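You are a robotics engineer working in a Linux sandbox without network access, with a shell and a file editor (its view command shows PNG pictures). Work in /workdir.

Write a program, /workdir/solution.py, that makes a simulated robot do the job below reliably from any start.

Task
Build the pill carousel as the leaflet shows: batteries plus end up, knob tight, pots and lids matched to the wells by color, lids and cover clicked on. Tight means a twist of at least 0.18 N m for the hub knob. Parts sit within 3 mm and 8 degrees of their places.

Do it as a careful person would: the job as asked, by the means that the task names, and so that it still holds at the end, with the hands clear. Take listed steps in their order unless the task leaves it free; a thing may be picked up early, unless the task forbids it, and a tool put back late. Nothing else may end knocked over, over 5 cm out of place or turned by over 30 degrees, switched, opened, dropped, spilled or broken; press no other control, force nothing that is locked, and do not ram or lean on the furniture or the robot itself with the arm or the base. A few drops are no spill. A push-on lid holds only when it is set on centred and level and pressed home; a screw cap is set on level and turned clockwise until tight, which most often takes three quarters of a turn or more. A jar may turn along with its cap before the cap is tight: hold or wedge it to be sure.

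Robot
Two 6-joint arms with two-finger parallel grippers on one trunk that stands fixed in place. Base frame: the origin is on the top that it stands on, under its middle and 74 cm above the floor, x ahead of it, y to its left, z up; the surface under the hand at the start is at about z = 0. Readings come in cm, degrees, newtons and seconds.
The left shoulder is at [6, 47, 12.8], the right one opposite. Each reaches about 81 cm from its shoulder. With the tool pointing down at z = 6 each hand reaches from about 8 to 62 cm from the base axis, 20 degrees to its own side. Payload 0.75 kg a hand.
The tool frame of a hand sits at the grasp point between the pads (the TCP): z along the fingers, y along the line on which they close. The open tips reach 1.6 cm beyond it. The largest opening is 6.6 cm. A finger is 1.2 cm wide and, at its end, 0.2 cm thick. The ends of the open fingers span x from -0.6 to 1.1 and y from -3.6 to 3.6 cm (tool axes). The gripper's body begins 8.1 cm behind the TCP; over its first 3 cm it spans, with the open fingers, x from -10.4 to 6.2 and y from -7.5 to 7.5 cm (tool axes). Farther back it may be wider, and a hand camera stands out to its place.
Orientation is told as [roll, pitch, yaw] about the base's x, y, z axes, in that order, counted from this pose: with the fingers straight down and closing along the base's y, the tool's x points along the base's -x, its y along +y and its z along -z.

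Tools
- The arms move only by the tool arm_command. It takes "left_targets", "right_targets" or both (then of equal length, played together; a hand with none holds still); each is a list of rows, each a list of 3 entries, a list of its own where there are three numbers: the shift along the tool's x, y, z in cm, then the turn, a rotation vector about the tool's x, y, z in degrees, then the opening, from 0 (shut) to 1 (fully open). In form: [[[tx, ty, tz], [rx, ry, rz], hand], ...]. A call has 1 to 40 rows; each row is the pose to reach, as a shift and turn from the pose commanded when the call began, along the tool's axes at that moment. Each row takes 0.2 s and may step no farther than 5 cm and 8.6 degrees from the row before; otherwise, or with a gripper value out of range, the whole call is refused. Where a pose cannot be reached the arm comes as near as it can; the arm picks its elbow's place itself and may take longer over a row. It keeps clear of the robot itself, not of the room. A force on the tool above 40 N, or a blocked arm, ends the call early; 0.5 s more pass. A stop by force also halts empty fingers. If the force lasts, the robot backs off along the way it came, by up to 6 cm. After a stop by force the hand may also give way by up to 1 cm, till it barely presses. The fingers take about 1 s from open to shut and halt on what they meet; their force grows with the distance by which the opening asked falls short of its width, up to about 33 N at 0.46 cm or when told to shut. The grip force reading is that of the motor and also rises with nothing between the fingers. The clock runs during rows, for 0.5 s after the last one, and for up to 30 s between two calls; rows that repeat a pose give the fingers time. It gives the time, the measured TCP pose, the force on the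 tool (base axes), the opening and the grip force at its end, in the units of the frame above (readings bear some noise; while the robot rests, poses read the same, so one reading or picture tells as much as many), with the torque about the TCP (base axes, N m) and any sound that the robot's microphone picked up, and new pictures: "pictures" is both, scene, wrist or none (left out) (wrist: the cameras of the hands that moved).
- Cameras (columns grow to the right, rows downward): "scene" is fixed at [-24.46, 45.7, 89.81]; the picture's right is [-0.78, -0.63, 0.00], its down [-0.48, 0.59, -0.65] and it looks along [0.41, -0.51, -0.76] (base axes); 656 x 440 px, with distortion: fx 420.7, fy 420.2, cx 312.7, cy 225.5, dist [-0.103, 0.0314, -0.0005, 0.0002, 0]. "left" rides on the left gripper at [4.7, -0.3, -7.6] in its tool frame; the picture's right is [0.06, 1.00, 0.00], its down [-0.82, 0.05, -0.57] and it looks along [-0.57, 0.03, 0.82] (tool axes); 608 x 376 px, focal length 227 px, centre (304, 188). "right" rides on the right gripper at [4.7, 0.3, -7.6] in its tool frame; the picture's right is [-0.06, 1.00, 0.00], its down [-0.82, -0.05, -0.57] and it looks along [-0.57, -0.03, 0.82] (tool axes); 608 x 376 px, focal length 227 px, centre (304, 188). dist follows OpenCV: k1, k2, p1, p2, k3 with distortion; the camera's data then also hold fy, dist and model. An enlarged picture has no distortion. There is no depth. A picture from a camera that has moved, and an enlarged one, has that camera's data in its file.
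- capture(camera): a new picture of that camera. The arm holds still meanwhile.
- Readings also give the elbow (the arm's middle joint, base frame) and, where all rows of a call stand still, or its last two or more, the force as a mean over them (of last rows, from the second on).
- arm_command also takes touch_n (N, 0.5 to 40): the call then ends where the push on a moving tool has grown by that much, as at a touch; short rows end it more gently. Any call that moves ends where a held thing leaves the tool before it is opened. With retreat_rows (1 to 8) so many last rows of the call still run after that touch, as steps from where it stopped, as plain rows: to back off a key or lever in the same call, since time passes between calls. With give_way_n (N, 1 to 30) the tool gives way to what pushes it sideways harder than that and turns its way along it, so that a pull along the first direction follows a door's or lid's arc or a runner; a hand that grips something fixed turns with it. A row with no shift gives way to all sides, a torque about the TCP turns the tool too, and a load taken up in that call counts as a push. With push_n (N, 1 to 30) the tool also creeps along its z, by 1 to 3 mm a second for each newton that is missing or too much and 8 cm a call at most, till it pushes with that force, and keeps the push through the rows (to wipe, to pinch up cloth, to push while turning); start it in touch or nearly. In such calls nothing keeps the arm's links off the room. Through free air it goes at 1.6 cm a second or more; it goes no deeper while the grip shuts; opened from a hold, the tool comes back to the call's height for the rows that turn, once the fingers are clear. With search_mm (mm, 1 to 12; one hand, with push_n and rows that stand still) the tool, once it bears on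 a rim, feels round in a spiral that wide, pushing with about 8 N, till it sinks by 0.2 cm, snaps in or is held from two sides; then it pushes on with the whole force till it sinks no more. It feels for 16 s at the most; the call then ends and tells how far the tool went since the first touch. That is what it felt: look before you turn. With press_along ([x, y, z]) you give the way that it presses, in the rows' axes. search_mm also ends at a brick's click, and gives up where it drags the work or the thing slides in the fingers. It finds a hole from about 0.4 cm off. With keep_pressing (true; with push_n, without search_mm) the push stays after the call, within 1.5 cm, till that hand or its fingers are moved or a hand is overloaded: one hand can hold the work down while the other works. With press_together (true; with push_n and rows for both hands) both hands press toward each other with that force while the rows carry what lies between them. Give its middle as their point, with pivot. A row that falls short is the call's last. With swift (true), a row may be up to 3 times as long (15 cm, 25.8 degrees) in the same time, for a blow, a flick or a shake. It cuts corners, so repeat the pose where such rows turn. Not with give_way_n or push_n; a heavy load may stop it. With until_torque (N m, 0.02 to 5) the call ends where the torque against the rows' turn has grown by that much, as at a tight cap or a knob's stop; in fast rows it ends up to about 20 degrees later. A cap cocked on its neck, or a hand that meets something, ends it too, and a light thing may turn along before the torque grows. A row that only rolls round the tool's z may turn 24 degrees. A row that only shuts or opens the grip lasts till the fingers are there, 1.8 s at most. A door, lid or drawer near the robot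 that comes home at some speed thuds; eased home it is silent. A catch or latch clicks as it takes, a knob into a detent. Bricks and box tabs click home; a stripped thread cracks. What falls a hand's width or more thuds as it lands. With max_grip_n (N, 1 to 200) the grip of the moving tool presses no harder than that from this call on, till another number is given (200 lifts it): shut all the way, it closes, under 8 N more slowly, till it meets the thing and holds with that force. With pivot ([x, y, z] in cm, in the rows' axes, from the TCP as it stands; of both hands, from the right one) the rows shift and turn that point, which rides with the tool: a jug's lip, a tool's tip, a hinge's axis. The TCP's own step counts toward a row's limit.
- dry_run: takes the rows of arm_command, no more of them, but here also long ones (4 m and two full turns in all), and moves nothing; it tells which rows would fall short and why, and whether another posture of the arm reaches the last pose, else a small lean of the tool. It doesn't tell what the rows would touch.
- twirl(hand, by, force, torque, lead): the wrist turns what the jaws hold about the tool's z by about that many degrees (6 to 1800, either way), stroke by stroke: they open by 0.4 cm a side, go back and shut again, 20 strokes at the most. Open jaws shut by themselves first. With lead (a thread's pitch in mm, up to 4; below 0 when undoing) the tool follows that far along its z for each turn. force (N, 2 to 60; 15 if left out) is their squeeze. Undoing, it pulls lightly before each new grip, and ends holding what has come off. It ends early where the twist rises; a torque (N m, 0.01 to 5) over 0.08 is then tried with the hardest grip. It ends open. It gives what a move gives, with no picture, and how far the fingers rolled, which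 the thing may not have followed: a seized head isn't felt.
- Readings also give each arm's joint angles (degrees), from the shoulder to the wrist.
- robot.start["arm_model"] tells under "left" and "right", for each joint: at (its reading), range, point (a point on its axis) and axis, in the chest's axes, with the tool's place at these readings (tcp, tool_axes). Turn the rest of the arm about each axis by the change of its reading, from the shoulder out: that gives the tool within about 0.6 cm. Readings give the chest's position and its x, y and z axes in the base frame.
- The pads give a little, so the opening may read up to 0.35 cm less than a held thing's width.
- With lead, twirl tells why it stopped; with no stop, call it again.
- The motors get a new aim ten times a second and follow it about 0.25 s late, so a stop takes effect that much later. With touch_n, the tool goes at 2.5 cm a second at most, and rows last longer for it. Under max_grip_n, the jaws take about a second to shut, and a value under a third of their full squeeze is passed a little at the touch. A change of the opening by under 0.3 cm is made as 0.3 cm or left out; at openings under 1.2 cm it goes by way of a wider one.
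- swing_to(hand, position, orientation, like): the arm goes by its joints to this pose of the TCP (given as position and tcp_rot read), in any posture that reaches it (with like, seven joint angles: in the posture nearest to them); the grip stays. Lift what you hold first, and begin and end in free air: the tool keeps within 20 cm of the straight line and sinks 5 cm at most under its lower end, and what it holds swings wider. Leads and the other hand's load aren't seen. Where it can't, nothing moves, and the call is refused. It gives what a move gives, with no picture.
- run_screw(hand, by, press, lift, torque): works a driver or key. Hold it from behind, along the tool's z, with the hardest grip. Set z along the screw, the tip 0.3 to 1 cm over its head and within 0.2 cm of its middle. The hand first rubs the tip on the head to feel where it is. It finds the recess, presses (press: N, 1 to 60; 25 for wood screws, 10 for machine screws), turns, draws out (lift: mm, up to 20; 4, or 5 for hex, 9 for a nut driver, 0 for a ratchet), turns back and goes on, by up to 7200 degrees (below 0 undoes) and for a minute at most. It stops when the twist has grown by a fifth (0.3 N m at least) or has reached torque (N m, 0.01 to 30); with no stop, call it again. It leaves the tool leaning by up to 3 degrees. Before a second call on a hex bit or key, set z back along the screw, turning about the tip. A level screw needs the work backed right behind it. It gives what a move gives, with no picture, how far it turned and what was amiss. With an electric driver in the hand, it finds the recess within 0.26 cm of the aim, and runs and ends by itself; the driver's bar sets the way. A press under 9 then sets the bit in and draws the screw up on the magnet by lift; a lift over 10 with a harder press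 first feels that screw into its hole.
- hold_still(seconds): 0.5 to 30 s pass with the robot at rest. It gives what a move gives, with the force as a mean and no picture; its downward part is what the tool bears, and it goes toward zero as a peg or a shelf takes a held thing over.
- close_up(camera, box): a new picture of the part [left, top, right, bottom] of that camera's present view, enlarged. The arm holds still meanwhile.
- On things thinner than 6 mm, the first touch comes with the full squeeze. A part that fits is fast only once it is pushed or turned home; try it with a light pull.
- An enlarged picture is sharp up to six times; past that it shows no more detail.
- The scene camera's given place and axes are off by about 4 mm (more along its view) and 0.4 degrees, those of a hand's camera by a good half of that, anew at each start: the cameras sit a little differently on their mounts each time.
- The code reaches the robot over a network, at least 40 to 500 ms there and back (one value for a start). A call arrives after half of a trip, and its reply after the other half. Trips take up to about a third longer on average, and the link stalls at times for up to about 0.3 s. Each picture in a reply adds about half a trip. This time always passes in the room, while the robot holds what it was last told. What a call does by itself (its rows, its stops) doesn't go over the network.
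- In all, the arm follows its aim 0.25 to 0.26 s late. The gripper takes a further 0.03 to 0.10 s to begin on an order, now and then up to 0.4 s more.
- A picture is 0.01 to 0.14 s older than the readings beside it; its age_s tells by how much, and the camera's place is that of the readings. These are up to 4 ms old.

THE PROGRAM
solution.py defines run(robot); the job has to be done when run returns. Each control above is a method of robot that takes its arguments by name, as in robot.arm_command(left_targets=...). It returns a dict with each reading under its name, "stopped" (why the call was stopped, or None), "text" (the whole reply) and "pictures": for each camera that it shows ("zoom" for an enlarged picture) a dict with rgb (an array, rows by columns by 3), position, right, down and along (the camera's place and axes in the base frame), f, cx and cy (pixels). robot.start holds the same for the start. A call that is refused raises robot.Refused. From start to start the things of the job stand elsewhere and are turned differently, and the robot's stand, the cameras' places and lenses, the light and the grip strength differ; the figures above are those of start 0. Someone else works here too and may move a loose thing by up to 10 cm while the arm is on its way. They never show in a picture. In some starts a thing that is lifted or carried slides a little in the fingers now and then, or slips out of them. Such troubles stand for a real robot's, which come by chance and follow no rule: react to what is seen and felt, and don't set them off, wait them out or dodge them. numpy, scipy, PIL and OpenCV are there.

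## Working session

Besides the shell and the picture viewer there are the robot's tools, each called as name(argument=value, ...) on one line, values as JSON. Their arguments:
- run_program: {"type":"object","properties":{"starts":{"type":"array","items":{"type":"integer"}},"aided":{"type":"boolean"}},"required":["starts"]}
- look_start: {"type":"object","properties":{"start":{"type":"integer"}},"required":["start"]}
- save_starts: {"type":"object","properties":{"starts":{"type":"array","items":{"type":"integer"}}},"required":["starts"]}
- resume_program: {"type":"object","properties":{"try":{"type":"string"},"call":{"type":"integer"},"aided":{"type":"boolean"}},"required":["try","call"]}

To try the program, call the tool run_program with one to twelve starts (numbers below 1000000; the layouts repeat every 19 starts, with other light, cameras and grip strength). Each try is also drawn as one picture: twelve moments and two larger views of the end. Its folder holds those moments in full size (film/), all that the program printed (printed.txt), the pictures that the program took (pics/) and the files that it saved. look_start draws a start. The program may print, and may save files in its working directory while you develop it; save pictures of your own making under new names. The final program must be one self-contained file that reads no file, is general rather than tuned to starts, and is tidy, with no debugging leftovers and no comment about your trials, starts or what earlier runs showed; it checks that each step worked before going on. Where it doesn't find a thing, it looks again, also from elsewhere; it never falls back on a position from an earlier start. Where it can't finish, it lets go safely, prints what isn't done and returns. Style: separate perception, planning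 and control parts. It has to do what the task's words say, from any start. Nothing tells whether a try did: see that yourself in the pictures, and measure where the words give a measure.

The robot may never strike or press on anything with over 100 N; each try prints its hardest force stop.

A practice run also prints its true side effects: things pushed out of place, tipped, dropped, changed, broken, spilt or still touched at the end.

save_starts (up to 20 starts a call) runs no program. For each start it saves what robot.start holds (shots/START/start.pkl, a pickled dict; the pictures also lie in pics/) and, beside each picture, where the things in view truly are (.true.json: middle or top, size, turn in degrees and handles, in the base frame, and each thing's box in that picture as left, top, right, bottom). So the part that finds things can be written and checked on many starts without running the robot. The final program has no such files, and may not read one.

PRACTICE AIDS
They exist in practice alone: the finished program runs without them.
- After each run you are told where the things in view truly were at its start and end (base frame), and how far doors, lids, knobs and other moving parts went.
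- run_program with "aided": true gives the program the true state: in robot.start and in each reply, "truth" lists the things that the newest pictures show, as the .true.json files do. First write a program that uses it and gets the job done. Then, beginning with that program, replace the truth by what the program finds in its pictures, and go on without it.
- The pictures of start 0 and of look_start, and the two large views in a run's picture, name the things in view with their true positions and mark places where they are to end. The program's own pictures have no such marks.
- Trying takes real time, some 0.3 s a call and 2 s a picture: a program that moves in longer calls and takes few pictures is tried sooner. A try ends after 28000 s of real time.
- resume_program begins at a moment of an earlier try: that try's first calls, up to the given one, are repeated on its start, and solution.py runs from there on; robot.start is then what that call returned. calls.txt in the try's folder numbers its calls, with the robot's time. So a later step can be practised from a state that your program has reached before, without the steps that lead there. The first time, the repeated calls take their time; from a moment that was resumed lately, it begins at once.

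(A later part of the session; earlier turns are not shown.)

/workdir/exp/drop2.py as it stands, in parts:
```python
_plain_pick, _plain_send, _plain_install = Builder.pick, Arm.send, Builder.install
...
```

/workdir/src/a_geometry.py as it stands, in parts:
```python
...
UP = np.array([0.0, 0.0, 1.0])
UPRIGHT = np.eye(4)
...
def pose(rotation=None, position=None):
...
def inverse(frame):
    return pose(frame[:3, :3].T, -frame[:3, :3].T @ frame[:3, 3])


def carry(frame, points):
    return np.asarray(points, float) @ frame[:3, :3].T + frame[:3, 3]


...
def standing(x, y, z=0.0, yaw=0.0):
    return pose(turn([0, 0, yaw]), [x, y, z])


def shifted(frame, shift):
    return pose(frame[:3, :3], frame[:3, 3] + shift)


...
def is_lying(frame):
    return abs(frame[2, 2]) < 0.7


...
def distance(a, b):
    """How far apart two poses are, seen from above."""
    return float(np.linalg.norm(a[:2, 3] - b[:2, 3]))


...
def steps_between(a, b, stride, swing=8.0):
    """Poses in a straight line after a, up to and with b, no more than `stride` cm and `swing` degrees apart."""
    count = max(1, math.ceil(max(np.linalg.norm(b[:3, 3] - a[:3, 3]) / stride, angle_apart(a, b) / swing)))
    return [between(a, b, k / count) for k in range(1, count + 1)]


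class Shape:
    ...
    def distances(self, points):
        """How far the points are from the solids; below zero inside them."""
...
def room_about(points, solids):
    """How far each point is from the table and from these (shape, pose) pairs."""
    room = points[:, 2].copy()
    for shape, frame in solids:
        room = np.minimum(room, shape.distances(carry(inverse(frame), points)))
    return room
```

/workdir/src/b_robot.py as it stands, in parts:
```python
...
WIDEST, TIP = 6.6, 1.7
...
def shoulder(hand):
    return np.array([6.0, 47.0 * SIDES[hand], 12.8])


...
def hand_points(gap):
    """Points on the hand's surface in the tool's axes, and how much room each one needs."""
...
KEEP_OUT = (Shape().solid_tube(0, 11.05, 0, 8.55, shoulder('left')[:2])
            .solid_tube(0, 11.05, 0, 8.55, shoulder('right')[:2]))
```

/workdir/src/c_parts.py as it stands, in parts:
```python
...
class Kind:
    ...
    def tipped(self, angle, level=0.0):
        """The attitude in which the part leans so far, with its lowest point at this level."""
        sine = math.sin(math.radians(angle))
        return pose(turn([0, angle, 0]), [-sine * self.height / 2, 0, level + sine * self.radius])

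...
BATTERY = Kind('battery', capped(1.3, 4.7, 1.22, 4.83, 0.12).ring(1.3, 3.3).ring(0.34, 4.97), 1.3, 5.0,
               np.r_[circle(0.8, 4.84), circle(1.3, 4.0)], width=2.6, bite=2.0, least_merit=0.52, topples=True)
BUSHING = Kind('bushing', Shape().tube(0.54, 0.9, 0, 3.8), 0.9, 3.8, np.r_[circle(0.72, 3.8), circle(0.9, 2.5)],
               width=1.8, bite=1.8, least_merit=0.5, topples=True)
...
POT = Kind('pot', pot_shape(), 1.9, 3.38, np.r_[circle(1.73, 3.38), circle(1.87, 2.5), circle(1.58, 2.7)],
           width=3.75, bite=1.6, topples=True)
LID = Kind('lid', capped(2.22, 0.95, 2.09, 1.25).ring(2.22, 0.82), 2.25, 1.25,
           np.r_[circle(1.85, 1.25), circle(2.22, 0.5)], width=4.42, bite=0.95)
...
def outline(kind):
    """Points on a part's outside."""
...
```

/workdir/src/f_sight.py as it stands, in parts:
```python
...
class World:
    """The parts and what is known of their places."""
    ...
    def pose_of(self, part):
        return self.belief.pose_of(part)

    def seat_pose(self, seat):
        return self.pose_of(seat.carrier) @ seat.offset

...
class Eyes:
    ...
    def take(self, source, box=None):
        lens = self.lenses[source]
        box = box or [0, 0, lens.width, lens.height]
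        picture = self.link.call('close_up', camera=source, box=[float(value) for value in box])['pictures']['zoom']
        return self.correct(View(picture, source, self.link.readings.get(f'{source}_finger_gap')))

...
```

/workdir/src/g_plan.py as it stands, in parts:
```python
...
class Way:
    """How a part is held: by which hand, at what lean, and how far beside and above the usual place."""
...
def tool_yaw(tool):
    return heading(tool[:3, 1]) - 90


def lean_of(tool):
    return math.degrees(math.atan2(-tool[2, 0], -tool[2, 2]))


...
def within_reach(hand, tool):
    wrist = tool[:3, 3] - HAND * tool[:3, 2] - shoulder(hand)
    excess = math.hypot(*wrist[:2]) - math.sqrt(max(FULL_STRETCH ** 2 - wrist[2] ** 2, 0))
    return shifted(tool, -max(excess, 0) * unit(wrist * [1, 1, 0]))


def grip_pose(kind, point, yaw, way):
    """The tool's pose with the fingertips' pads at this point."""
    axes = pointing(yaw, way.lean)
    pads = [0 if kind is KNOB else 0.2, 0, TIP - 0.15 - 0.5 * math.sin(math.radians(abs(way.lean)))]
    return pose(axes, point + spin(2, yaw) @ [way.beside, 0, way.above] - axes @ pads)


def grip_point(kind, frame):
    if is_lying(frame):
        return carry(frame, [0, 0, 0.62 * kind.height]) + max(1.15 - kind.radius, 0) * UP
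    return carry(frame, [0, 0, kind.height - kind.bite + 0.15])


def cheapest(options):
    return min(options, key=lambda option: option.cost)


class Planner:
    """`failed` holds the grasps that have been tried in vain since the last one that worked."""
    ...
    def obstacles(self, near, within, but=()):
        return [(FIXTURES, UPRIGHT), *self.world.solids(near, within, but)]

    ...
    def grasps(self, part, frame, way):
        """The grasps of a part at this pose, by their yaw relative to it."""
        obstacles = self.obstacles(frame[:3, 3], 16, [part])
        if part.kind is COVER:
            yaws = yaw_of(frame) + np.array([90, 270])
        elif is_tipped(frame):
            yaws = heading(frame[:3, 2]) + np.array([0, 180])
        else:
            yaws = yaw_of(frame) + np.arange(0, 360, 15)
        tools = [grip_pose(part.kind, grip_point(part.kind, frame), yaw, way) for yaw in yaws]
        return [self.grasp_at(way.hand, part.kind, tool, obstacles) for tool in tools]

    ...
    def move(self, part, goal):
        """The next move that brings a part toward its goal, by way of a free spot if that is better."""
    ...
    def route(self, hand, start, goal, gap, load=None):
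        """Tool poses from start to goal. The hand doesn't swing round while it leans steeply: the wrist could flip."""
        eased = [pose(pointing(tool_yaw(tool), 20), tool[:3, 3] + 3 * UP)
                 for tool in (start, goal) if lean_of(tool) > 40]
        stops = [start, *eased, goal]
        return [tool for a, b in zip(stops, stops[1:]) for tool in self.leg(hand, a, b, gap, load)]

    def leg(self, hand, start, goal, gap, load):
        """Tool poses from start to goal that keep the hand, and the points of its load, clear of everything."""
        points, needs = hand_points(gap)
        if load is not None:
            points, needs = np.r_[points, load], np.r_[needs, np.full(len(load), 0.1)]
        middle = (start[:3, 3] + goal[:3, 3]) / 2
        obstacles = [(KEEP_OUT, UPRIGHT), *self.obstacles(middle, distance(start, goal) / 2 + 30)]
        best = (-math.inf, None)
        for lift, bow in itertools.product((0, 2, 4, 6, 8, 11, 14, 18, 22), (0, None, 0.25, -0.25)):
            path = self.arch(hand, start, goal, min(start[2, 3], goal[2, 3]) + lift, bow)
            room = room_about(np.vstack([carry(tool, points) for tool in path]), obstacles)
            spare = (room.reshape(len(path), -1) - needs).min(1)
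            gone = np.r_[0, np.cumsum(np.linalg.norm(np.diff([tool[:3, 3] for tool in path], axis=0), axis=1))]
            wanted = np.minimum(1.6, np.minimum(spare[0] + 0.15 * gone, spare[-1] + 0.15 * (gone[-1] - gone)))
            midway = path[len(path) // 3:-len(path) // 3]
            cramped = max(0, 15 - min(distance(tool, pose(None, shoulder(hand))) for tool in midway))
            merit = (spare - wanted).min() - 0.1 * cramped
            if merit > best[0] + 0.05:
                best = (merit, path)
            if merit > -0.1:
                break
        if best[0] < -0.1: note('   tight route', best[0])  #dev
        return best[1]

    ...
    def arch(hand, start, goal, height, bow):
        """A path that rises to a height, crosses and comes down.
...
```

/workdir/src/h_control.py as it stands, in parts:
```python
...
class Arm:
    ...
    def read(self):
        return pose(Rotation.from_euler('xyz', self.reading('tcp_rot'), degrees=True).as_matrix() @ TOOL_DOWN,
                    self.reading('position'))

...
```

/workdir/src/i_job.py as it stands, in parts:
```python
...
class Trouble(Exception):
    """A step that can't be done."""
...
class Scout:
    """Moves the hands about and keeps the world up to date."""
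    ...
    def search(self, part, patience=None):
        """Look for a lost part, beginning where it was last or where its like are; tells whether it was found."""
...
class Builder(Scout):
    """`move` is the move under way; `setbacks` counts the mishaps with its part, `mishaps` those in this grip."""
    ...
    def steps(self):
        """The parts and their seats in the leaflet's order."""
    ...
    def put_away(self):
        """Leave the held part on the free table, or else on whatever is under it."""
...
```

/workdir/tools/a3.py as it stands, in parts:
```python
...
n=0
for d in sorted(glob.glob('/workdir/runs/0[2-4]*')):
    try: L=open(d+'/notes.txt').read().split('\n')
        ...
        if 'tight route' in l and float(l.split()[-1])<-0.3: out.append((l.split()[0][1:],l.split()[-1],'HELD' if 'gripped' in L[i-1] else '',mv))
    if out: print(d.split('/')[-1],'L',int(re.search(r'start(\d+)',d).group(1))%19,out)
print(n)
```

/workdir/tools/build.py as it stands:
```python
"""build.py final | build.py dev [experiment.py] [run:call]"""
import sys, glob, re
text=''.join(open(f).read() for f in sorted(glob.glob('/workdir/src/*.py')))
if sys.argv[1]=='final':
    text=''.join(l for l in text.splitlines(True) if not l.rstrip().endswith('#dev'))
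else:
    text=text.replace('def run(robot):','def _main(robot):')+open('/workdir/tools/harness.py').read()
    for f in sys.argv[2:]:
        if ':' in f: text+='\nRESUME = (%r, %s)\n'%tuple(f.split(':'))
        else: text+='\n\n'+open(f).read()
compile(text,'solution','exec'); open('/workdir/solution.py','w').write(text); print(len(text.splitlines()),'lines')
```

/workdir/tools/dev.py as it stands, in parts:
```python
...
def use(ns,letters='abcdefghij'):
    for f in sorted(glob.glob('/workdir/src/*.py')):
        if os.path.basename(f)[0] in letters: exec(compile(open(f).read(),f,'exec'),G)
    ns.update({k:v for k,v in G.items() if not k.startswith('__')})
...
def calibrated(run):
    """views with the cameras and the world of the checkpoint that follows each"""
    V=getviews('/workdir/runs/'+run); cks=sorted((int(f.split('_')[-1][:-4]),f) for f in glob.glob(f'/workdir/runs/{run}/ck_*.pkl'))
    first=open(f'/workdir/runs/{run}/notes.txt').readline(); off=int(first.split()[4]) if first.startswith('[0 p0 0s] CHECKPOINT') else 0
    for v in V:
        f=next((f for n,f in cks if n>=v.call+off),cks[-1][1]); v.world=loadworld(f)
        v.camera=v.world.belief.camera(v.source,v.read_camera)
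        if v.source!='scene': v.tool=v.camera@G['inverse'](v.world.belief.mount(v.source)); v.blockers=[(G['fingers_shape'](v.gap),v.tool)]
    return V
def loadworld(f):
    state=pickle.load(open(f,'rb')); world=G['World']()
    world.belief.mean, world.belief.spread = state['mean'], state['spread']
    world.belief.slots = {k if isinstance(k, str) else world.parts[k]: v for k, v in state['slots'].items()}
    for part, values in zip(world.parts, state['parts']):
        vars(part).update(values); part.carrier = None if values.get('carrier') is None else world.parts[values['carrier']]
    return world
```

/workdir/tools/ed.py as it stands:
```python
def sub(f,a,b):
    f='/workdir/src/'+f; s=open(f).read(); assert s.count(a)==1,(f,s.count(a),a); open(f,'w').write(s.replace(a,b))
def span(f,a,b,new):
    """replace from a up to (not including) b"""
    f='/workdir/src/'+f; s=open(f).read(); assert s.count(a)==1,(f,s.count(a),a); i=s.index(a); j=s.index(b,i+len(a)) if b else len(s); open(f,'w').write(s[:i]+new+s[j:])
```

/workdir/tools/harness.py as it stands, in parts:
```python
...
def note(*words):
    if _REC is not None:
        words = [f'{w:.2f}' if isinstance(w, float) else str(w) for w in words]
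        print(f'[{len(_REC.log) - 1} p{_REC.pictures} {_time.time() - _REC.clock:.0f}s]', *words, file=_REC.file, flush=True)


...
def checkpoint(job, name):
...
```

```bash
cd /workdir/tools && cat > a4.py <<'EOF'
from dev import *
use(globals())
import re
runs={}
for d in sorted(glob.glob('/workdir/runs/0[2-4]*')):
    if int(d.split('/')[-1][:3])>=27 and len(glob.glob(d+'/ck_*.pkl'))>=20 and 'INJECT' not in open(d+'/notes.txt').read():
        runs[int(re.search(r'start(\d+)',d).group(1))%19]=d
part_of=int(sys.argv[1]); out=[]
for lay,d in sorted(runs.items()):
    if lay%2!=part_of: continue
    for f in sorted(glob.glob(d+'/ck_*.pkl'),key=lambda f:int(f.split('_')[-1][:-4])):
        w=loadworld(f)
        if w.hold or any(p.state=='held' for p in w.parts): continue
        b=Builder.__new__(Builder); b.world=w; P=Planner(w)
        todo=[(p,s) for p,s in b.steps() if p.state!='fitted']
        if not todo or todo[0][0].state!='loose': continue
        p,s=todo[0]; m=P.move(p,w.seat_pose(s))
        if m.cost==math.inf: print('none',f); continue
        goal=shifted(m.leave.tool,(s.clear+1.6 if m.stop is None else 2)*UP)
        out.append((lay,f,w.parts.index(p),m.hand,m.take.tool,goal,m.take.play))
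pickle.dump(out,open(f'/tmp/moves{part_of}.pkl','wb')); print(len(out),sorted(runs))
EOF
(time python a4.py 0) 2>&1 | tail -5 & python a4.py 1; wait
```

```text
180 [0, 1, 2, 3, 4, 5, 6, 7, 8, 9, 10, 11, 12, 13, 14, 15, 16, 17, 18]
200 [0, 1, 2, 3, 4, 5, 6, 7, 8, 9, 10, 11, 12, 13, 14, 15, 16, 17, 18]

real	5m24.479s
user	5m16.144s
sys	0m0.214s
```

```bash
cd /workdir/tools && cat > a5.py <<'EOF'
from dev import *
use(globals())
M=pickle.load(open('/tmp/moves0.pkl','rb'))+pickle.load(open('/tmp/moves1.pkl','rb'))
res=[]; t=time.time()
for lay,f,k,hand,take,goal,play in M:
    w=loadworld(f); p=w.parts[k]; held=inverse(take)@w.pose_of(p); p.state='held'; P=Planner(w)
    load=carry(held,outline(p.kind)); path=P.route(hand,take,within_reach(hand,goal),p.kind.width,load)
    fine=[path[0]]+[x for a,b in zip(path,path[1:]) for x in steps_between(a,b,0.5)]
    obs=P.obstacles((take[:3,3]+goal[:3,3])/2,90); hp,_=hand_points(p.kind.width)
    def clear(pts):
        allp=np.vstack([carry(x,pts) for x in fine]); r=np.full(len(allp),9.0)
        for sh,fr in obs: r=np.minimum(r,sh.distances(carry(inverse(fr),allp)))
        return r.reshape(len(fine),-1).min(1)
    cl,ch=clear(load),clear(hp)
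    side=np.array([distance(x,take) for x in fine]); gone=np.r_[0,np.cumsum(np.linalg.norm(np.diff([x[:3,3] for x in fine],axis=0),axis=1))]
    i=np.argmin(cl+9*(side<0.7)); j=np.argmin(ch+9*(side<0.7))
    res.append((lay,str(p),cl[i],side[i],cl[0],ch[j],side[j],ch[0],gone[-1],max(x[2,3] for x in fine)))
print('time',time.time()-t)
a=np.array([r[2:] for r in res])
print('load clearance pct',np.percentile(a[:,0],[0,1,5,10,25,50]),'hand',np.percentile(a[:,3],[0,1,5,10,25,50]),'len',a[:,6].mean(),'top',a[:,7].mean())
for r in sorted(res,key=lambda r:min(r[2],r[5]))[:16]: print(r[0],r[1],'load %.2f at %.1f (start %.2f) hand %.2f at %.1f (start %.2f) len %.0f top %.0f'%r[2:])
EOF
python a5.py
```

```text
time 181.66779398918152
load clearance pct [0.41 1.19 1.5  1.6  1.71 1.87] hand [1.4  1.58 1.78 1.96 2.17 2.56] len 44.16041306413599 top 10.453326909371713
0 bushing load 0.41 at 7.2 (start 1.58) hand 1.40 at 5.6 (start 1.60) len 24 top 12
2 battery load 1.07 at 36.1 (start 8.72) hand 2.48 at 36.1 (start 7.19) len 42 top 11
11 battery load 1.14 at 62.3 (start 8.63) hand 2.35 at 62.3 (start 5.82) len 79 top 11
1 battery load 1.14 at 37.7 (start 9.00) hand 2.55 at 37.7 (start 4.11) len 49 top 11
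18 battery load 1.20 at 39.2 (start 6.61) hand 2.24 at 39.2 (start 5.18) len 55 top 16
7 battery load 1.20 at 35.6 (start 3.74) hand 2.30 at 35.6 (start 4.38) len 42 top 11
13 battery load 1.20 at 41.1 (start 8.22) hand 2.29 at 41.1 (start 3.93) len 47 top 11
3 battery load 1.21 at 26.3 (start 3.09) hand 2.35 at 26.3 (start 2.27) len 42 top 16
5 battery load 1.21 at 34.8 (start 5.03) hand 2.59 at 34.8 (start 3.68) len 41 top 11
4 battery load 1.23 at 69.3 (start 8.75) hand 2.07 at 68.8 (start 5.82) len 75 top 11
5 wheel load 1.25 at 34.5 (start 5.18) hand 2.58 at 34.5 (start 9.00) len 45 top 8
15 battery load 1.25 at 40.0 (start 2.77) hand 2.78 at 40.0 (start 2.86) len 56 top 13
13 wheel load 1.41 at 30.8 (start 4.11) hand 3.46 at 30.8 (start 9.00) len 44 top 14
17 yellow lid load 4.21 at 16.8 (start 4.09) hand 1.44 at 0.9 (start 2.03) len 33 top 4
4 green pot load 1.45 at 22.2 (start 3.40) hand 1.98 at 22.2 (start 1.93) len 32 top 9
7 wheel load 1.46 at 27.3 (start 3.32) hand 3.46 at 27.3 (start 9.00) len 41 top 14
```

```bash
cd /workdir/tools && cat > /tmp/e.py <<'EOF'
from ed import *
sub('g_plan.py','''            merit = (spare - wanted).min() - 0.1 * cramped
''','''            merit = ((spare - wanted) / (0.25 + np.clip(spare, 0, 1.5) / 2)).min() - 0.1 * cramped
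''')
span('g_plan.py','def grip_point(','def cheapest','''def grip_point(kind, frame, lean):
    """Where the fingertips' pads go; on a lying part that is below its axis, unless the hand leans steeply."""
    if is_lying(frame):
        return carry(frame, [0, 0, 0.62 * kind.height]) + np.interp(abs(lean), (20, 50), (-0.3, max(1.15 - kind.radius, 0))) * UP
    return carry(frame, [0, 0, kind.height - kind.bite + 0.15])


''')
sub('g_plan.py','grip_point(part.kind, frame), yaw','grip_point(part.kind, frame, way.lean), yaw')
EOF
PYTHONPATH=.:$PYTHONPATH python /tmp/e.py; python a5.py > /tmp/a5.txt &
cat > a6.py <<'EOF'
from dev import *
use(globals())
# how low can the fingertips go on a lying part, by lean?
w=World(); P=Planner(w)
for kind in (BUSHING,BATTERY,POT):
    for lean in (0,20,36,53,60,-20,-30,-38):
        way=Way('left',lean); fr=standing(35,30,0,150)@kind.tipped(90); row=[]
        for dz in (0.25,0.1,0,-0.15,-0.3,-0.45):
            tool=grip_pose(kind,carry(fr,[0,0,0.62*kind.height])+dz*UP,-30,way)
            pts,needs=hand_points(kind.width+1.8); low=carry(tool,pts); sp=low[:,2]-needs+(low[:,2]<0.6)*0.3
            row.append('%5.2f'%sp.min())
        print(kind.name,lean,row,'tips at dz 0:',carry(grip_pose(kind,carry(fr,[0,0,0.62*kind.height]),-30,way),[[-0.4,0,TIP],[0.9,0,TIP]])[:,2])
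EOF
python a6.py; wait; cat /tmp/a5.txt
```

```text
bushing 0 [' 0.90', ' 0.75', ' 0.65', ' 0.50', ' 0.65', ' 0.50'] tips at dz 0: [0.75 0.75]
bushing 20 [' 0.51', ' 0.58', ' 0.56', ' 0.41', ' 0.26', ' 0.11'] tips at dz 0: [0.8  0.36]
bushing 36 [' 0.53', ' 0.43', ' 0.33', ' 0.18', ' 0.03', '-0.12'] tips at dz 0: [0.89 0.13]
bushing 53 [' 0.46', ' 0.31', ' 0.21', ' 0.06', '-0.09', '-0.24'] tips at dz 0: [1.05 0.01]
bushing 60 ['-0.40', '-0.55', '-0.65', '-0.80', '-0.95', '-1.10'] tips at dz 0: [1.13 0.  ]
bushing -20 [' 0.54', ' 0.50', ' 0.52', ' 0.44', ' 0.29', ' 0.14'] tips at dz 0: [0.39 0.84]
bushing -30 [' 0.57', ' 0.47', ' 0.45', ' 0.30', ' 0.15', ' 0.00'] tips at dz 0: [0.25 0.9 ]
bushing -38 [' 0.48', ' 0.47', ' 0.37', ' 0.22', ' 0.07', '-0.08'] tips at dz 0: [0.17 0.97]
battery 0 [' 1.30', ' 1.15', ' 1.05', ' 0.90', ' 0.75', ' 0.60'] tips at dz 0: [1.15 1.15]
battery 20 [' 0.91', ' 0.76', ' 0.66', ' 0.51', ' 0.58', ' 0.51'] tips at dz 0: [1.2  0.76]
battery 36 [' 0.68', ' 0.53', ' 0.62', ' 0.53', ' 0.43', ' 0.28'] tips at dz 0: [1.29 0.53]
battery 53 [' 0.56', ' 0.56', ' 0.57', ' 0.46', ' 0.31', ' 0.16'] tips at dz 0: [1.45 0.41]
battery 60 [' 0.00', '-0.15', '-0.25', '-0.40', '-0.55', '-0.70'] tips at dz 0: [1.53 0.4 ]
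battery -20 [' 0.94', ' 0.79', ' 0.69', ' 0.54', ' 0.50', ' 0.52'] tips at dz 0: [0.79 1.24]
battery -30 [' 0.80', ' 0.65', ' 0.55', ' 0.57', ' 0.47', ' 0.40'] tips at dz 0: [0.65 1.3 ]
battery -38 [' 0.72', ' 0.57', ' 0.63', ' 0.48', ' 0.47', ' 0.32'] tips at dz 0: [0.57 1.37]
pot 0 [' 1.90', ' 1.75', ' 1.65', ' 1.50', ' 1.35', ' 1.20'] tips at dz 0: [1.75 1.75]
pot 20 [' 1.51', ' 1.36', ' 1.26', ' 1.11', ' 0.96', ' 0.81'] tips at dz 0: [1.8  1.36]
pot 36 [' 1.28', ' 1.13', ' 1.03', ' 0.88', ' 0.73', ' 0.58'] tips at dz 0: [1.89 1.13]
pot 53 [' 1.16', ' 1.01', ' 0.91', ' 0.76', ' 0.61', ' 0.61'] tips at dz 0: [2.05 1.01]
pot 60 [' 0.30', ' 0.15', ' 0.05', '-0.10', ' 0.05', '-0.10'] tips at dz 0: [2.13 1.  ]
pot -20 [' 1.54', ' 1.39', ' 1.29', ' 1.14', ' 0.99', ' 0.84'] tips at dz 0: [1.39 1.84]
pot -30 [' 1.40', ' 1.25', ' 1.15', ' 1.00', ' 0.85', ' 0.70'] tips at dz 0: [1.25 1.9 ]
pot -38 [' 1.32', ' 1.17', ' 1.07', ' 0.92', ' 0.77', ' 0.62'] tips at dz 0: [1.17 1.97]
time 170.10950899124146
load clearance pct [0.41 1.19 1.5  1.6  1.7  1.87] hand [1.4  1.58 1.78 1.95 2.17 2.56] len 44.21973509668927 top 10.495826909371715
0 bushing load 0.41 at 7.2 (start 1.58) hand 1.40 at 5.6 (start 1.60) len 24 top 12
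2 battery load 1.07 at 36.1 (start 8.72) hand 2.48 at 36.1 (start 7.19) len 42 top 11
11 battery load 1.14 at 62.3 (start 8.63) hand 2.35 at 62.3 (start 5.82) len 79 top 11
1 battery load 1.14 at 37.7 (start 9.00) hand 2.55 at 37.7 (start 4.11) len 49 top 11
18 battery load 1.20 at 39.2 (start 6.61) hand 2.24 at 39.2 (start 5.18) len 55 top 16
7 battery load 1.20 at 35.6 (start 3.74) hand 2.30 at 35.6 (start 4.38) len 42 top 11
13 battery load 1.20 at 41.1 (start 8.22) hand 2.29 at 41.1 (start 3.93) len 47 top 11
3 battery load 1.21 at 26.3 (start 3.09) hand 2.35 at 26.3 (start 2.27) len 42 top 16
5 battery load 1.21 at 34.8 (start 5.03) hand 2.59 at 34.8 (start 3.68) len 41 top 11
4 battery load 1.23 at 69.3 (start 8.75) hand 2.07 at 68.8 (start 5.82) len 75 top 11
5 wheel load 1.25 at 34.5 (start 5.18) hand 2.58 at 34.5 (start 9.00) len 45 top 8
15 battery load 1.25 at 40.0 (start 2.77) hand 2.78 at 40.0 (start 2.86) len 56 top 13
13 wheel load 1.41 at 30.8 (start 4.11) hand 3.46 at 30.8 (start 9.00) len 44 top 14
17 yellow lid load 4.21 at 16.8 (start 4.09) hand 1.44 at 0.9 (start 2.03) len 33 top 4
4 green pot load 1.45 at 22.2 (start 3.40) hand 1.98 at 22.2 (start 1.93) len 32 top 9
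7 wheel load 1.46 at 27.3 (start 3.32) hand 3.46 at 27.3 (start 9.00) len 41 top 14
```

```bash
cd /workdir/tools && cat > a7.py <<'EOF'
from dev import *
use(globals())
M=pickle.load(open('/tmp/moves0.pkl','rb'))
for lay,f,k,hand,take,goal,play in M:
    w=loadworld(f); p=w.parts[k]
    if lay or p.kind is not BUSHING: continue
    held=inverse(take)@w.pose_of(p); p.state='held'; P=Planner(w); load=carry(held,outline(p.kind))
    points,needs=hand_points(1.8); nh=len(points); points,needs=np.r_[points,load],np.r_[needs,np.full(len(load),0.1)]
    obstacles=[(KEEP_OUT,UPRIGHT),*P.obstacles((take[:3,3]+goal[:3,3])/2,60)]
    print(take[:3,3],goal[:3,3],lean_of(take),tool_yaw(take),lean_of(goal),tool_yaw(goal))
    for lift,bow in itertools.product((0,2,4,6,8),(0,None,0.25,-0.25)):
        path=P.arch(hand,take,goal,min(take[2,3],goal[2,3])+lift,bow)
        room=room_about(np.vstack([carry(t,points) for t in path]),obstacles).reshape(len(path),-1)-needs
        spare=room.min(1); gone=np.r_[0,np.cumsum(np.linalg.norm(np.diff([t[:3,3] for t in path],axis=0),axis=1))]
        wanted=np.minimum(1.6,np.minimum(spare[0]+0.15*gone,spare[-1]+0.15*(gone[-1]-gone)))
        m=(spare-wanted)/(0.25+np.clip(spare,0,1.5)/2); i=m.argmin()
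        print(lift,bow,'merit %.2f at %.1f spare %.2f wanted %.2f'%(m[i],gone[i],spare[i],wanted[i]),'pt',points[room[i].argmin()],'load' if room[i].argmin()>=nh else 'hand',carry(path[i],points[room[i].argmin()]))
EOF
python a7.py
```

```text
[ 7.43 -3.72  3.41] [25.97  2.99 12.01] 28.0 -194.96491033626995 28.0 61.06909808035138
0 0 merit -2.02 at 6.1 spare 0.16 wanted 0.82 pt [ 1.34 -0.89  3.14] load [13.16 -0.97  2.46]
0 None merit -1.91 at 5.9 spare 0.16 wanted 0.78 pt [ 1.34 -0.89  3.14] load [12.52 -0.26  2.46]
0 0.25 merit -0.73 at 8.9 spare 0.77 wanted 1.24 pt [ 1.34 -0.89  3.14] load [13.04  3.64  3.07]
0 -0.25 merit -1.84 at 8.9 spare 0.40 wanted 1.24 pt [ 3.2 -4.  -4. ] hand [21.51 -7.17  8.51]
2 0 merit -7.60 at 11.9 spare -0.30 wanted 1.60 pt [ 1.98 -0.23  2.81] load [17.08 -0.68  2.  ]
2 None merit -7.60 at 11.5 spare -0.30 wanted 1.60 pt [ 1.98 -0.23  2.81] load [16.34  0.23  2.  ]
2 0.25 merit -7.60 at 11.8 spare -0.30 wanted 1.60 pt [ 1.34 -0.89  3.14] load [14.34  4.39  2.  ]
2 -0.25 merit -9.34 at 13.2 spare -0.73 wanted 1.60 pt [ 3.2 -2.7 -4. ] hand [22.43 -8.6   7.43]
4 0 merit -1.96 at 23.4 spare 0.56 wanted 1.60 pt [ 0.55 -0.5   3.56] load [25.55  3.43  7.61]
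4 None merit -1.89 at 23.4 spare 0.58 wanted 1.60 pt [ 0.9  -0.83  3.38] load [25.52  3.2   7.61]
4 0.25 merit -1.35 at 25.6 spare 0.76 wanted 1.60 pt [ 1.34 -0.89  3.14] load [25.2   3.5   7.61]
4 -0.25 merit -1.47 at 25.6 spare 0.71 wanted 1.60 pt [ 0.41 -0.02  3.64] load [25.55  2.71  7.61]
6 0 merit -1.96 at 24.7 spare 0.56 wanted 1.60 pt [ 0.55 -0.5   3.56] load [25.55  3.43  7.61]
6 None merit -1.89 at 24.8 spare 0.58 wanted 1.60 pt [ 0.9  -0.83  3.38] load [25.52  3.2   7.61]
6 0.25 merit -1.35 at 27.0 spare 0.76 wanted 1.60 pt [ 1.34 -0.89  3.14] load [25.2   3.5   7.61]
6 -0.25 merit -1.47 at 27.0 spare 0.71 wanted 1.60 pt [ 0.41 -0.02  3.64] load [25.55  2.71  7.61]
8 0 merit -0.94 at 26.3 spare 0.93 wanted 1.60 pt [ 0.55 -0.5   3.56] load [25.55  3.43  8.  ]
8 None merit -0.91 at 26.4 spare 0.94 wanted 1.60 pt [ 0.9  -0.83  3.38] load [25.52  3.2   8.  ]
8 0.25 merit -0.69 at 28.7 spare 1.06 wanted 1.60 pt [ 1.34 -0.89  3.14] load [25.2  3.5  8. ]
8 -0.25 merit -0.74 at 28.7 spare 1.03 wanted 1.60 pt [ 0.41 -0.02  3.64] load [25.55  2.71  8.  ]
```

```bash
cd /workdir/tools && sed -i 's/itertools.product((0,2,4,6,8),/itertools.product((9,11,14),/' a7.py && python a7.py
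```

```text
[ 7.43 -3.72  3.41] [25.97  2.99 12.01] 28.0 -194.96491033626995 28.0 61.06909808035138
9 0 merit -0.92 at 9.0 spare 0.70 wanted 1.25 pt [-12.2   0.  -12. ] hand [ 2.47 -2.39 28.73]
9 None merit -0.92 at 9.0 spare 0.70 wanted 1.25 pt [-12.2   0.  -12. ] hand [ 2.47 -2.39 28.73]
9 0.25 merit -0.92 at 9.0 spare 0.70 wanted 1.25 pt [-12.2   0.  -12. ] hand [ 2.47 -2.39 28.73]
9 -0.25 merit -0.92 at 9.0 spare 0.70 wanted 1.25 pt [-12.2   0.  -12. ] hand [ 2.47 -2.39 28.73]
11 0 merit -1.42 at 11.0 spare 0.70 wanted 1.55 pt [-12.2   0.  -12. ] hand [ 2.47 -2.39 30.73]
11 None merit -1.42 at 11.0 spare 0.70 wanted 1.55 pt [-12.2   0.  -12. ] hand [ 2.47 -2.39 30.73]
11 0.25 merit -1.42 at 11.0 spare 0.70 wanted 1.55 pt [-12.2   0.  -12. ] hand [ 2.47 -2.39 30.73]
11 -0.25 merit -1.42 at 11.0 spare 0.70 wanted 1.55 pt [-12.2   0.  -12. ] hand [ 2.47 -2.39 30.73]
14 0 merit -1.50 at 12.6 spare 0.70 wanted 1.60 pt [-12.2   0.  -12. ] hand [ 2.47 -2.39 32.33]
14 None merit -1.50 at 14.0 spare 0.70 wanted 1.60 pt [-12.2   0.  -12. ] hand [ 2.47 -2.39 33.73]
14 0.25 merit -1.50 at 12.6 spare 0.70 wanted 1.60 pt [-12.2   0.  -12. ] hand [ 2.47 -2.39 32.33]
14 -0.25 merit -1.50 at 12.6 spare 0.70 wanted 1.60 pt [-12.2   0.  -12. ] hand [ 2.47 -2.39 32.33]
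```

```bash
cd /workdir/tools && cat > /tmp/e.py <<'EOF'
from ed import *
span('g_plan.py','''        best = (-math.inf, None)
''','''            if merit > best[0] + 0.05''','''        best, lifts = (-math.inf, None), sorted((0, 2, 4, 6, 8, 11, 14, 18, 22, abs(goal[2, 3] - start[2, 3])))
        for lift, bow in itertools.product(lifts, (0, None, 0.25, -0.25)):
            path = self.arch(hand, start, goal, min(start[2, 3], goal[2, 3]) + lift, bow)
            room = room_about(np.vstack([carry(tool, points) for tool in path]), obstacles).reshape(len(path), -1)
            first, last = (room[[0, -1]] - needs).min(1)
            gone = np.r_[0, np.cumsum(np.linalg.norm(np.diff([tool[:3, 3] for tool in path], axis=0), axis=1))]
            wanted = needs + np.minimum(1.6, np.minimum(first + 0.15 * gone, last + 0.15 * (gone[-1] - gone)))[:, None]
            midway = path[len(path) // 3:-len(path) // 3]
            cramped = max(0, 15 - min(distance(tool, pose(None, shoulder(hand))) for tool in midway))
            merit = ((room - wanted) / (0.25 + np.maximum(room, 0) / 2)).min() - 0.1 * cramped
''')
span('g_plan.py','def grip_point(','def cheapest','''def grip_point(kind, frame, lean):
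    """Where the fingertips' pads go; on a lying part that is below its axis, as far as the hand's lean allows."""
    if is_lying(frame):
        rise = np.interp(abs(lean), (0, 53), (-0.3, 0.0)) + max(1.1 - kind.radius, 0) * (abs(lean) / 53) ** 2
        return carry(frame, [0, 0, 0.62 * kind.height]) + rise * UP
    return carry(frame, [0, 0, kind.height - kind.bite + 0.15])


''')
EOF
PYTHONPATH=.:$PYTHONPATH python /tmp/e.py; python a5.py | head -8
```

```text
time 214.38970708847046
load clearance pct [1.07 1.2  1.51 1.6  1.66 1.87] hand [1.44 1.6  1.78 1.94 2.17 2.56] len 43.376989446370644 top 10.02030059358224
2 battery load 1.07 at 36.1 (start 8.72) hand 2.48 at 36.1 (start 7.19) len 42 top 11
11 battery load 1.14 at 62.3 (start 8.63) hand 2.35 at 62.3 (start 5.82) len 79 top 11
1 battery load 1.14 at 37.7 (start 9.00) hand 2.55 at 37.7 (start 4.11) len 49 top 11
18 battery load 1.20 at 39.2 (start 6.61) hand 2.24 at 39.2 (start 5.18) len 55 top 16
7 battery load 1.20 at 35.6 (start 3.74) hand 2.30 at 35.6 (start 4.38) len 42 top 11
13 battery load 1.20 at 41.1 (start 8.22) hand 2.29 at 41.1 (start 3.93) len 47 top 11
```

```bash
cd /workdir/tools && cat > /tmp/e.py <<'EOF'
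from ed import *
sub('g_plan.py','''        rise = np.interp(abs(lean), (0, 53), (-0.3, 0.0)) + max(1.1 - kind.radius, 0) * (abs(lean) / 53) ** 2
''','''        rise = min(abs(lean) / 100 - 0.3, max(1.15 - kind.radius, 0))
''')
EOF
PYTHONPATH=.:$PYTHONPATH python /tmp/e.py
cat >> ../exp/drop2.py <<'EOF'


def _install(self, part, seat):
    if seat.carrier.kind is POT and seat.carrier.state != 'fitted':
        return
    try:
        _plain_install(self, part, seat)
    except Trouble as trouble:
        note('GAVE UP', part, trouble)
        checkpoint(self, 'gave up')
        if part.kind not in (POT, LID):
            raise
        self.given_up.add(part)
        if self.world.hold:
            self.put_away()


def _require(self, part):
    if part.state == 'lost' and not self.search(part, 4):
        raise Trouble(f'the {part} is nowhere to be seen')


Builder.install, Scout.require = _install, _require
EOF
sed -i "s/^_WANT = .*/_WANT = lambda part: part.kind in (POT, LID)/" ../exp/drop2.py; python build.py dev ../exp/drop2.py
```

```text
2453 lines
```

run_program(starts=[3,8,12], aided=true)

```text
start 3: the program ran to its end; ended at 802 s after 295 calls; force stops 0; side effects: none; picture: runs/048_start3/film.png
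truly, at the start (base frame, cm): carousel base middle [35.6, 5.4, 3.5], turned -91.0 degrees; battery middle [19.2, 13.0, 2.5], turned 78.0 degrees; battery middle [21.8, 22.9, 2.5], turned -3.0 degrees; pill pot middle [10.3, -2.4, 1.7], turned -177.0 degrees; pill pot middle [28.9, -42.4, 1.7], turned 83.0 degrees; pill pot middle [23.6, -24.1, 1.7], turned -61.0 degrees; pill pot middle [10.9, -29.6, 1.7], turned 66.0 degrees; pill pot middle [30.3, -21.7, 1.7], turned -63.0 degrees; pill pot middle [21.5, -12.7, 1.7], turned -45.0 degrees; pill pot middle [28.6, -14.2, 1.7], turned 52.0 degrees; brass bushing middle [44.0, 50.3, 1.9], turned 170.0 degrees; day wheel middle [41.0, 33.5, 1.8], turned -65.0 degrees; pill pot lid middle [44.6, -43.2, 0.6], turned 154.0 degrees; pill pot lid middle [51.4, -23.5, 0.6], turned 93.0 degrees; pill pot lid middle [36.6, -13.1, 0.6], turned -110.0 degrees; pill pot lid middle [35.6, -31.0, 0.6], turned -61.0 degrees
truly, at the end (base frame, cm): carousel base middle [35.5, 5.5, 3.5], turned -90.0 degrees; battery middle [38.9, -5.0, 4.9], turned 18.0 degrees; battery middle [35.1, -5.1, 4.9], turned -4.0 degrees; pill pot middle [10.3, -2.4, 1.7], turned -177.0 degrees; pill pot middle [28.9, -42.4, 1.7], turned 83.0 degrees; pill pot middle [23.6, -24.1, 1.7], turned -61.0 degrees; pill pot middle [26.6, -11.0, 1.9], turned 0.0 degrees; pill pot middle [30.3, -21.7, 1.7], turned -63.0 degrees; pill pot middle [21.5, -12.7, 1.7], turned -45.0 degrees; pill pot middle [28.7, -14.4, 1.7], turned 53.0 degrees; day wheel middle [37.1, 8.6, 4.2], turned -90.0 degrees; pill pot lid middle [44.6, -43.2, 0.6], turned 154.0 degrees; pill pot lid middle [51.4, -23.5, 0.6], turned 93.0 degrees; pill pot lid middle [36.6, -13.1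, 0.6], turned -110.0 degrees; pill pot lid middle [35.6, -31.0, 0.6], turned -61.0 degrees; pill pot lid middle [44.9, -13.3, 0.6], turned 57.0 degrees
Setback with the green pot: injected drop.
Stopped: vars() argument must have __dict__ attribute. Not fitted: green pot, yellow pot, orange pot, red pot, pink pot, purple pot, blue pot, green lid, yellow lid, orange lid, red lid, pink lid, purple lid, blue lid.

start 8: the program ran to its end; ended at 1519 s after 633 calls; force stops 1, the hardest at 47 N; side effects: none; picture: runs/048_start8/film.png
truly, at the start (base frame, cm): carousel base middle [32.5, -14.1, 3.5], turned -90.0 degrees; battery middle [30.5, 38.4, 2.5], turned 121.0 degrees; battery middle [13.0, 31.0, 2.5], turned 100.0 degrees; pill pot middle [9.0, -21.4, 1.7], turned -177.0 degrees; pill pot middle [18.6, -54.8, 1.7], turned -15.0 degrees; pill pot middle [29.8, -52.4, 1.7], turned -113.0 degrees; pill pot middle [12.2, -34.1, 1.7], turned -179.0 degrees; pill pot middle [23.4, -45.0, 1.7], turned -114.0 degrees; pill pot middle [22.6, -36.0, 1.7], turned -88.0 degrees; pill pot middle [30.8, -32.7, 1.7], turned -167.0 degrees; brass bushing middle [22.8, 5.5, 1.9], turned -119.0 degrees; day wheel middle [39.6, 14.9, 1.8], turned -62.0 degrees; pill pot lid middle [47.8, -58.2, 0.6], turned -95.0 degrees; pill pot lid middle [47.7, -41.1, 0.6], turned -105.0 degrees; pill pot lid middle [38.0, -32.5, 0.6], turned -102.0 degrees; pill pot lid middle [38.6, -49.9, 0.6], turned -81.0 degrees
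truly, at the end (base frame, cm): carousel base middle [32.5, -13.9, 3.5], turned -90.0 degrees; pill pot middle [28.1, -13.1, 4.5], turned 122.0 degrees; pill pot middle [28.6, -7.6, 4.5], turned -30.0 degrees; pill pot middle [33.2, -4.5, 4.5], turned 85.0 degrees; pill pot middle [38.4, -6.2, 4.5], turned -171.0 degrees; pill pot middle [40.5, -11.3, 4.5], turned -12.0 degrees; pill pot middle [37.8, -16.1, 4.5], turned 12.0 degrees; pill pot middle [32.3, -16.9, 4.5], turned -145.0 degrees; day wheel middle [34.1, -10.9, 4.2], turned -69.0 degrees; pill pot lid middle [47.8, -58.2, 0.6], turned -95.0 degrees; pill pot lid middle [47.7, -41.1, 0.6], turned -105.0 degrees; pill pot lid middle [38.2, -32.3, 0.6], turned -102.0 degrees; pill pot lid middle [34.4, -18.6, 5.0], turned -173.0 degrees; pill pot lid middle [48.0, -33.9, 0.6], turned 152.0 degrees; pill pot lid middle [56.3, -44.1, 0.6], turned -16.0 degrees; pill pot lid middle [34.3, -40.0, 0.6], turned -22.0 degrees
Setback with the knob: the knob is not where it was.
Setback with the green pot: injected drop.
Setback with the yellow pot: injected drop.
Setback with the yellow pot: the yellow pot has slid in the fingers.
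Setback with the orange pot: injected drop.
Setback with the orange pot: the orange pot does not sit in its place.
Setback with the orange pot: the orange pot has slid in the fingers.
Setback with the red pot: injected drop.
Setback with the red pot: the red pot does not sit in its place.
Setback with the red pot: the red pot is not where it was.
Setback with the pink pot: injected drop.
Setback with the purple pot: injected drop.
Setback with the blue pot: injected drop.
Setback with the green lid: injected drop.
Setback with the green lid: the green lid does not sit in its place.
Setback with the green lid: stopped in row 1 (right hand): the held thing left the tool; the commanded pose is now the measured one.
Setback with the green lid: the green lid is not where it was.
Setback with the green lid: the green pot was not where it had been.
Stopped: stopped in row 12 (right hand): the force on the tool passed its limit at 47 N (the readings are from after the stop); the commanded pose is now the measured one. Not fitted: green lid, yellow lid, orange lid, red lid, pink lid, purple lid, blue lid.

start 12: the program ran to its end; ended at 4150 s after 1624 calls; force stops 0; side effects: none; picture: runs/048_start12/film.png
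truly, at the start (base frame, cm): carousel base middle [32.5, 5.9, 3.5], turned -90.0 degrees; battery middle [21.2, 48.5, 2.5], turned -117.0 degrees; battery middle [13.4, 29.1, 2.5], turned 0.0 degrees; pill pot middle [9.1, -1.8, 1.7], turned 54.0 degrees; pill pot middle [26.7, -38.5, 1.7], turned 148.0 degrees; pill pot middle [31.9, -30.8, 1.7], turned -97.0 degrees; pill pot middle [13.4, -23.0, 1.7], turned -93.0 degrees; pill pot middle [22.3, -13.4, 1.7], turned -90.0 degrees; pill pot middle [25.8, -24.4, 1.7], turned -95.0 degrees; pill pot middle [30.3, -15.3, 1.7], turned 100.0 degrees; brass bushing middle [22.4, 37.9, 1.9], turned 62.0 degrees; day wheel middle [39.5, 34.3, 1.8], turned -61.0 degrees; pill pot lid middle [42.9, -38.6, 0.6], turned -30.0 degrees; pill pot lid middle [62.6, -18.9, 0.6], turned 156.0 degrees; pill pot lid middle [47.4, -13.1, 0.6], turned 118.0 degrees; pill pot lid middle [39.5, -30.1, 0.6], turned -77.0 degrees
truly, at the end (base frame, cm): 
ers missed the blue pot.
Setback with the blue pot: the fingers missed the blue pot.
Setback with the blue pot: the blue pot is not where it was.
Setback with the blue pot: the blue pot is not where it was.
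Setback with the blue pot: the blue pot is not where it was.
Setback with the blue pot: the blue pot is not where it was.
Setback with the blue pot: the blue pot is not where it was.
Setback with the green lid: injected drop.
Setback with the green lid: the green lid does not go in.
Setback with the green lid: the green lid does not go in.
Setback with the green lid: the green lid does not go in.
Setback with the green lid: the green lid does not go in.
Setback with the green lid: the green lid does not go in.
Setback with the green lid: the green lid does not go in.
Setback with the green lid: the green lid does not go in.
Setback with the green lid: the green lid does not go in.
Setback with the green lid: the green lid does not sit in its place.
Setback with the green lid: the green lid does not go in.
Setback with the yellow lid: injected drop.
Setback with the orange lid: injected drop.
Setback with the red lid: injected drop.
Setback with the red lid: the red lid does not go in.
Setback with the red lid: the red lid does not go in.
Setback with the red lid: the red lid does not go in.
Setback with the red lid: the red lid does not go in.
Setback with the red lid: the red lid does not go in.
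Setback with the red lid: the red lid does not go in.
Setback with the red lid: the red lid does not go in.
Setback with the red lid: the red lid does not go in.
Setback with the red lid: the red lid does not go in.
Setback with the purple lid: injected drop.
Setback with the purple lid: the purple lid does not show between the fingers.
Setback with the purple lid: the purple lid does not show between the fingers.
Setback with the purple lid: the purple lid does not show between the fingers.
Setback with the purple lid: the purple lid does not show between the fingers.
Setback with the purple lid: the purple lid is not where it was.
Setback with the purple lid: the purple lid does not go in.
Setback with the purple lid: the purple lid does not go in.
Setback with the purple lid: the purple lid does not go in.
Setback with the purple lid: the purple lid does not go in.
Setback with the purple lid: the purple lid does not go in.
Stopped: the purple lid does not show in its place. Not fitted: pink pot, blue pot, green lid, red lid, pink lid, purple lid, blue lid.
```

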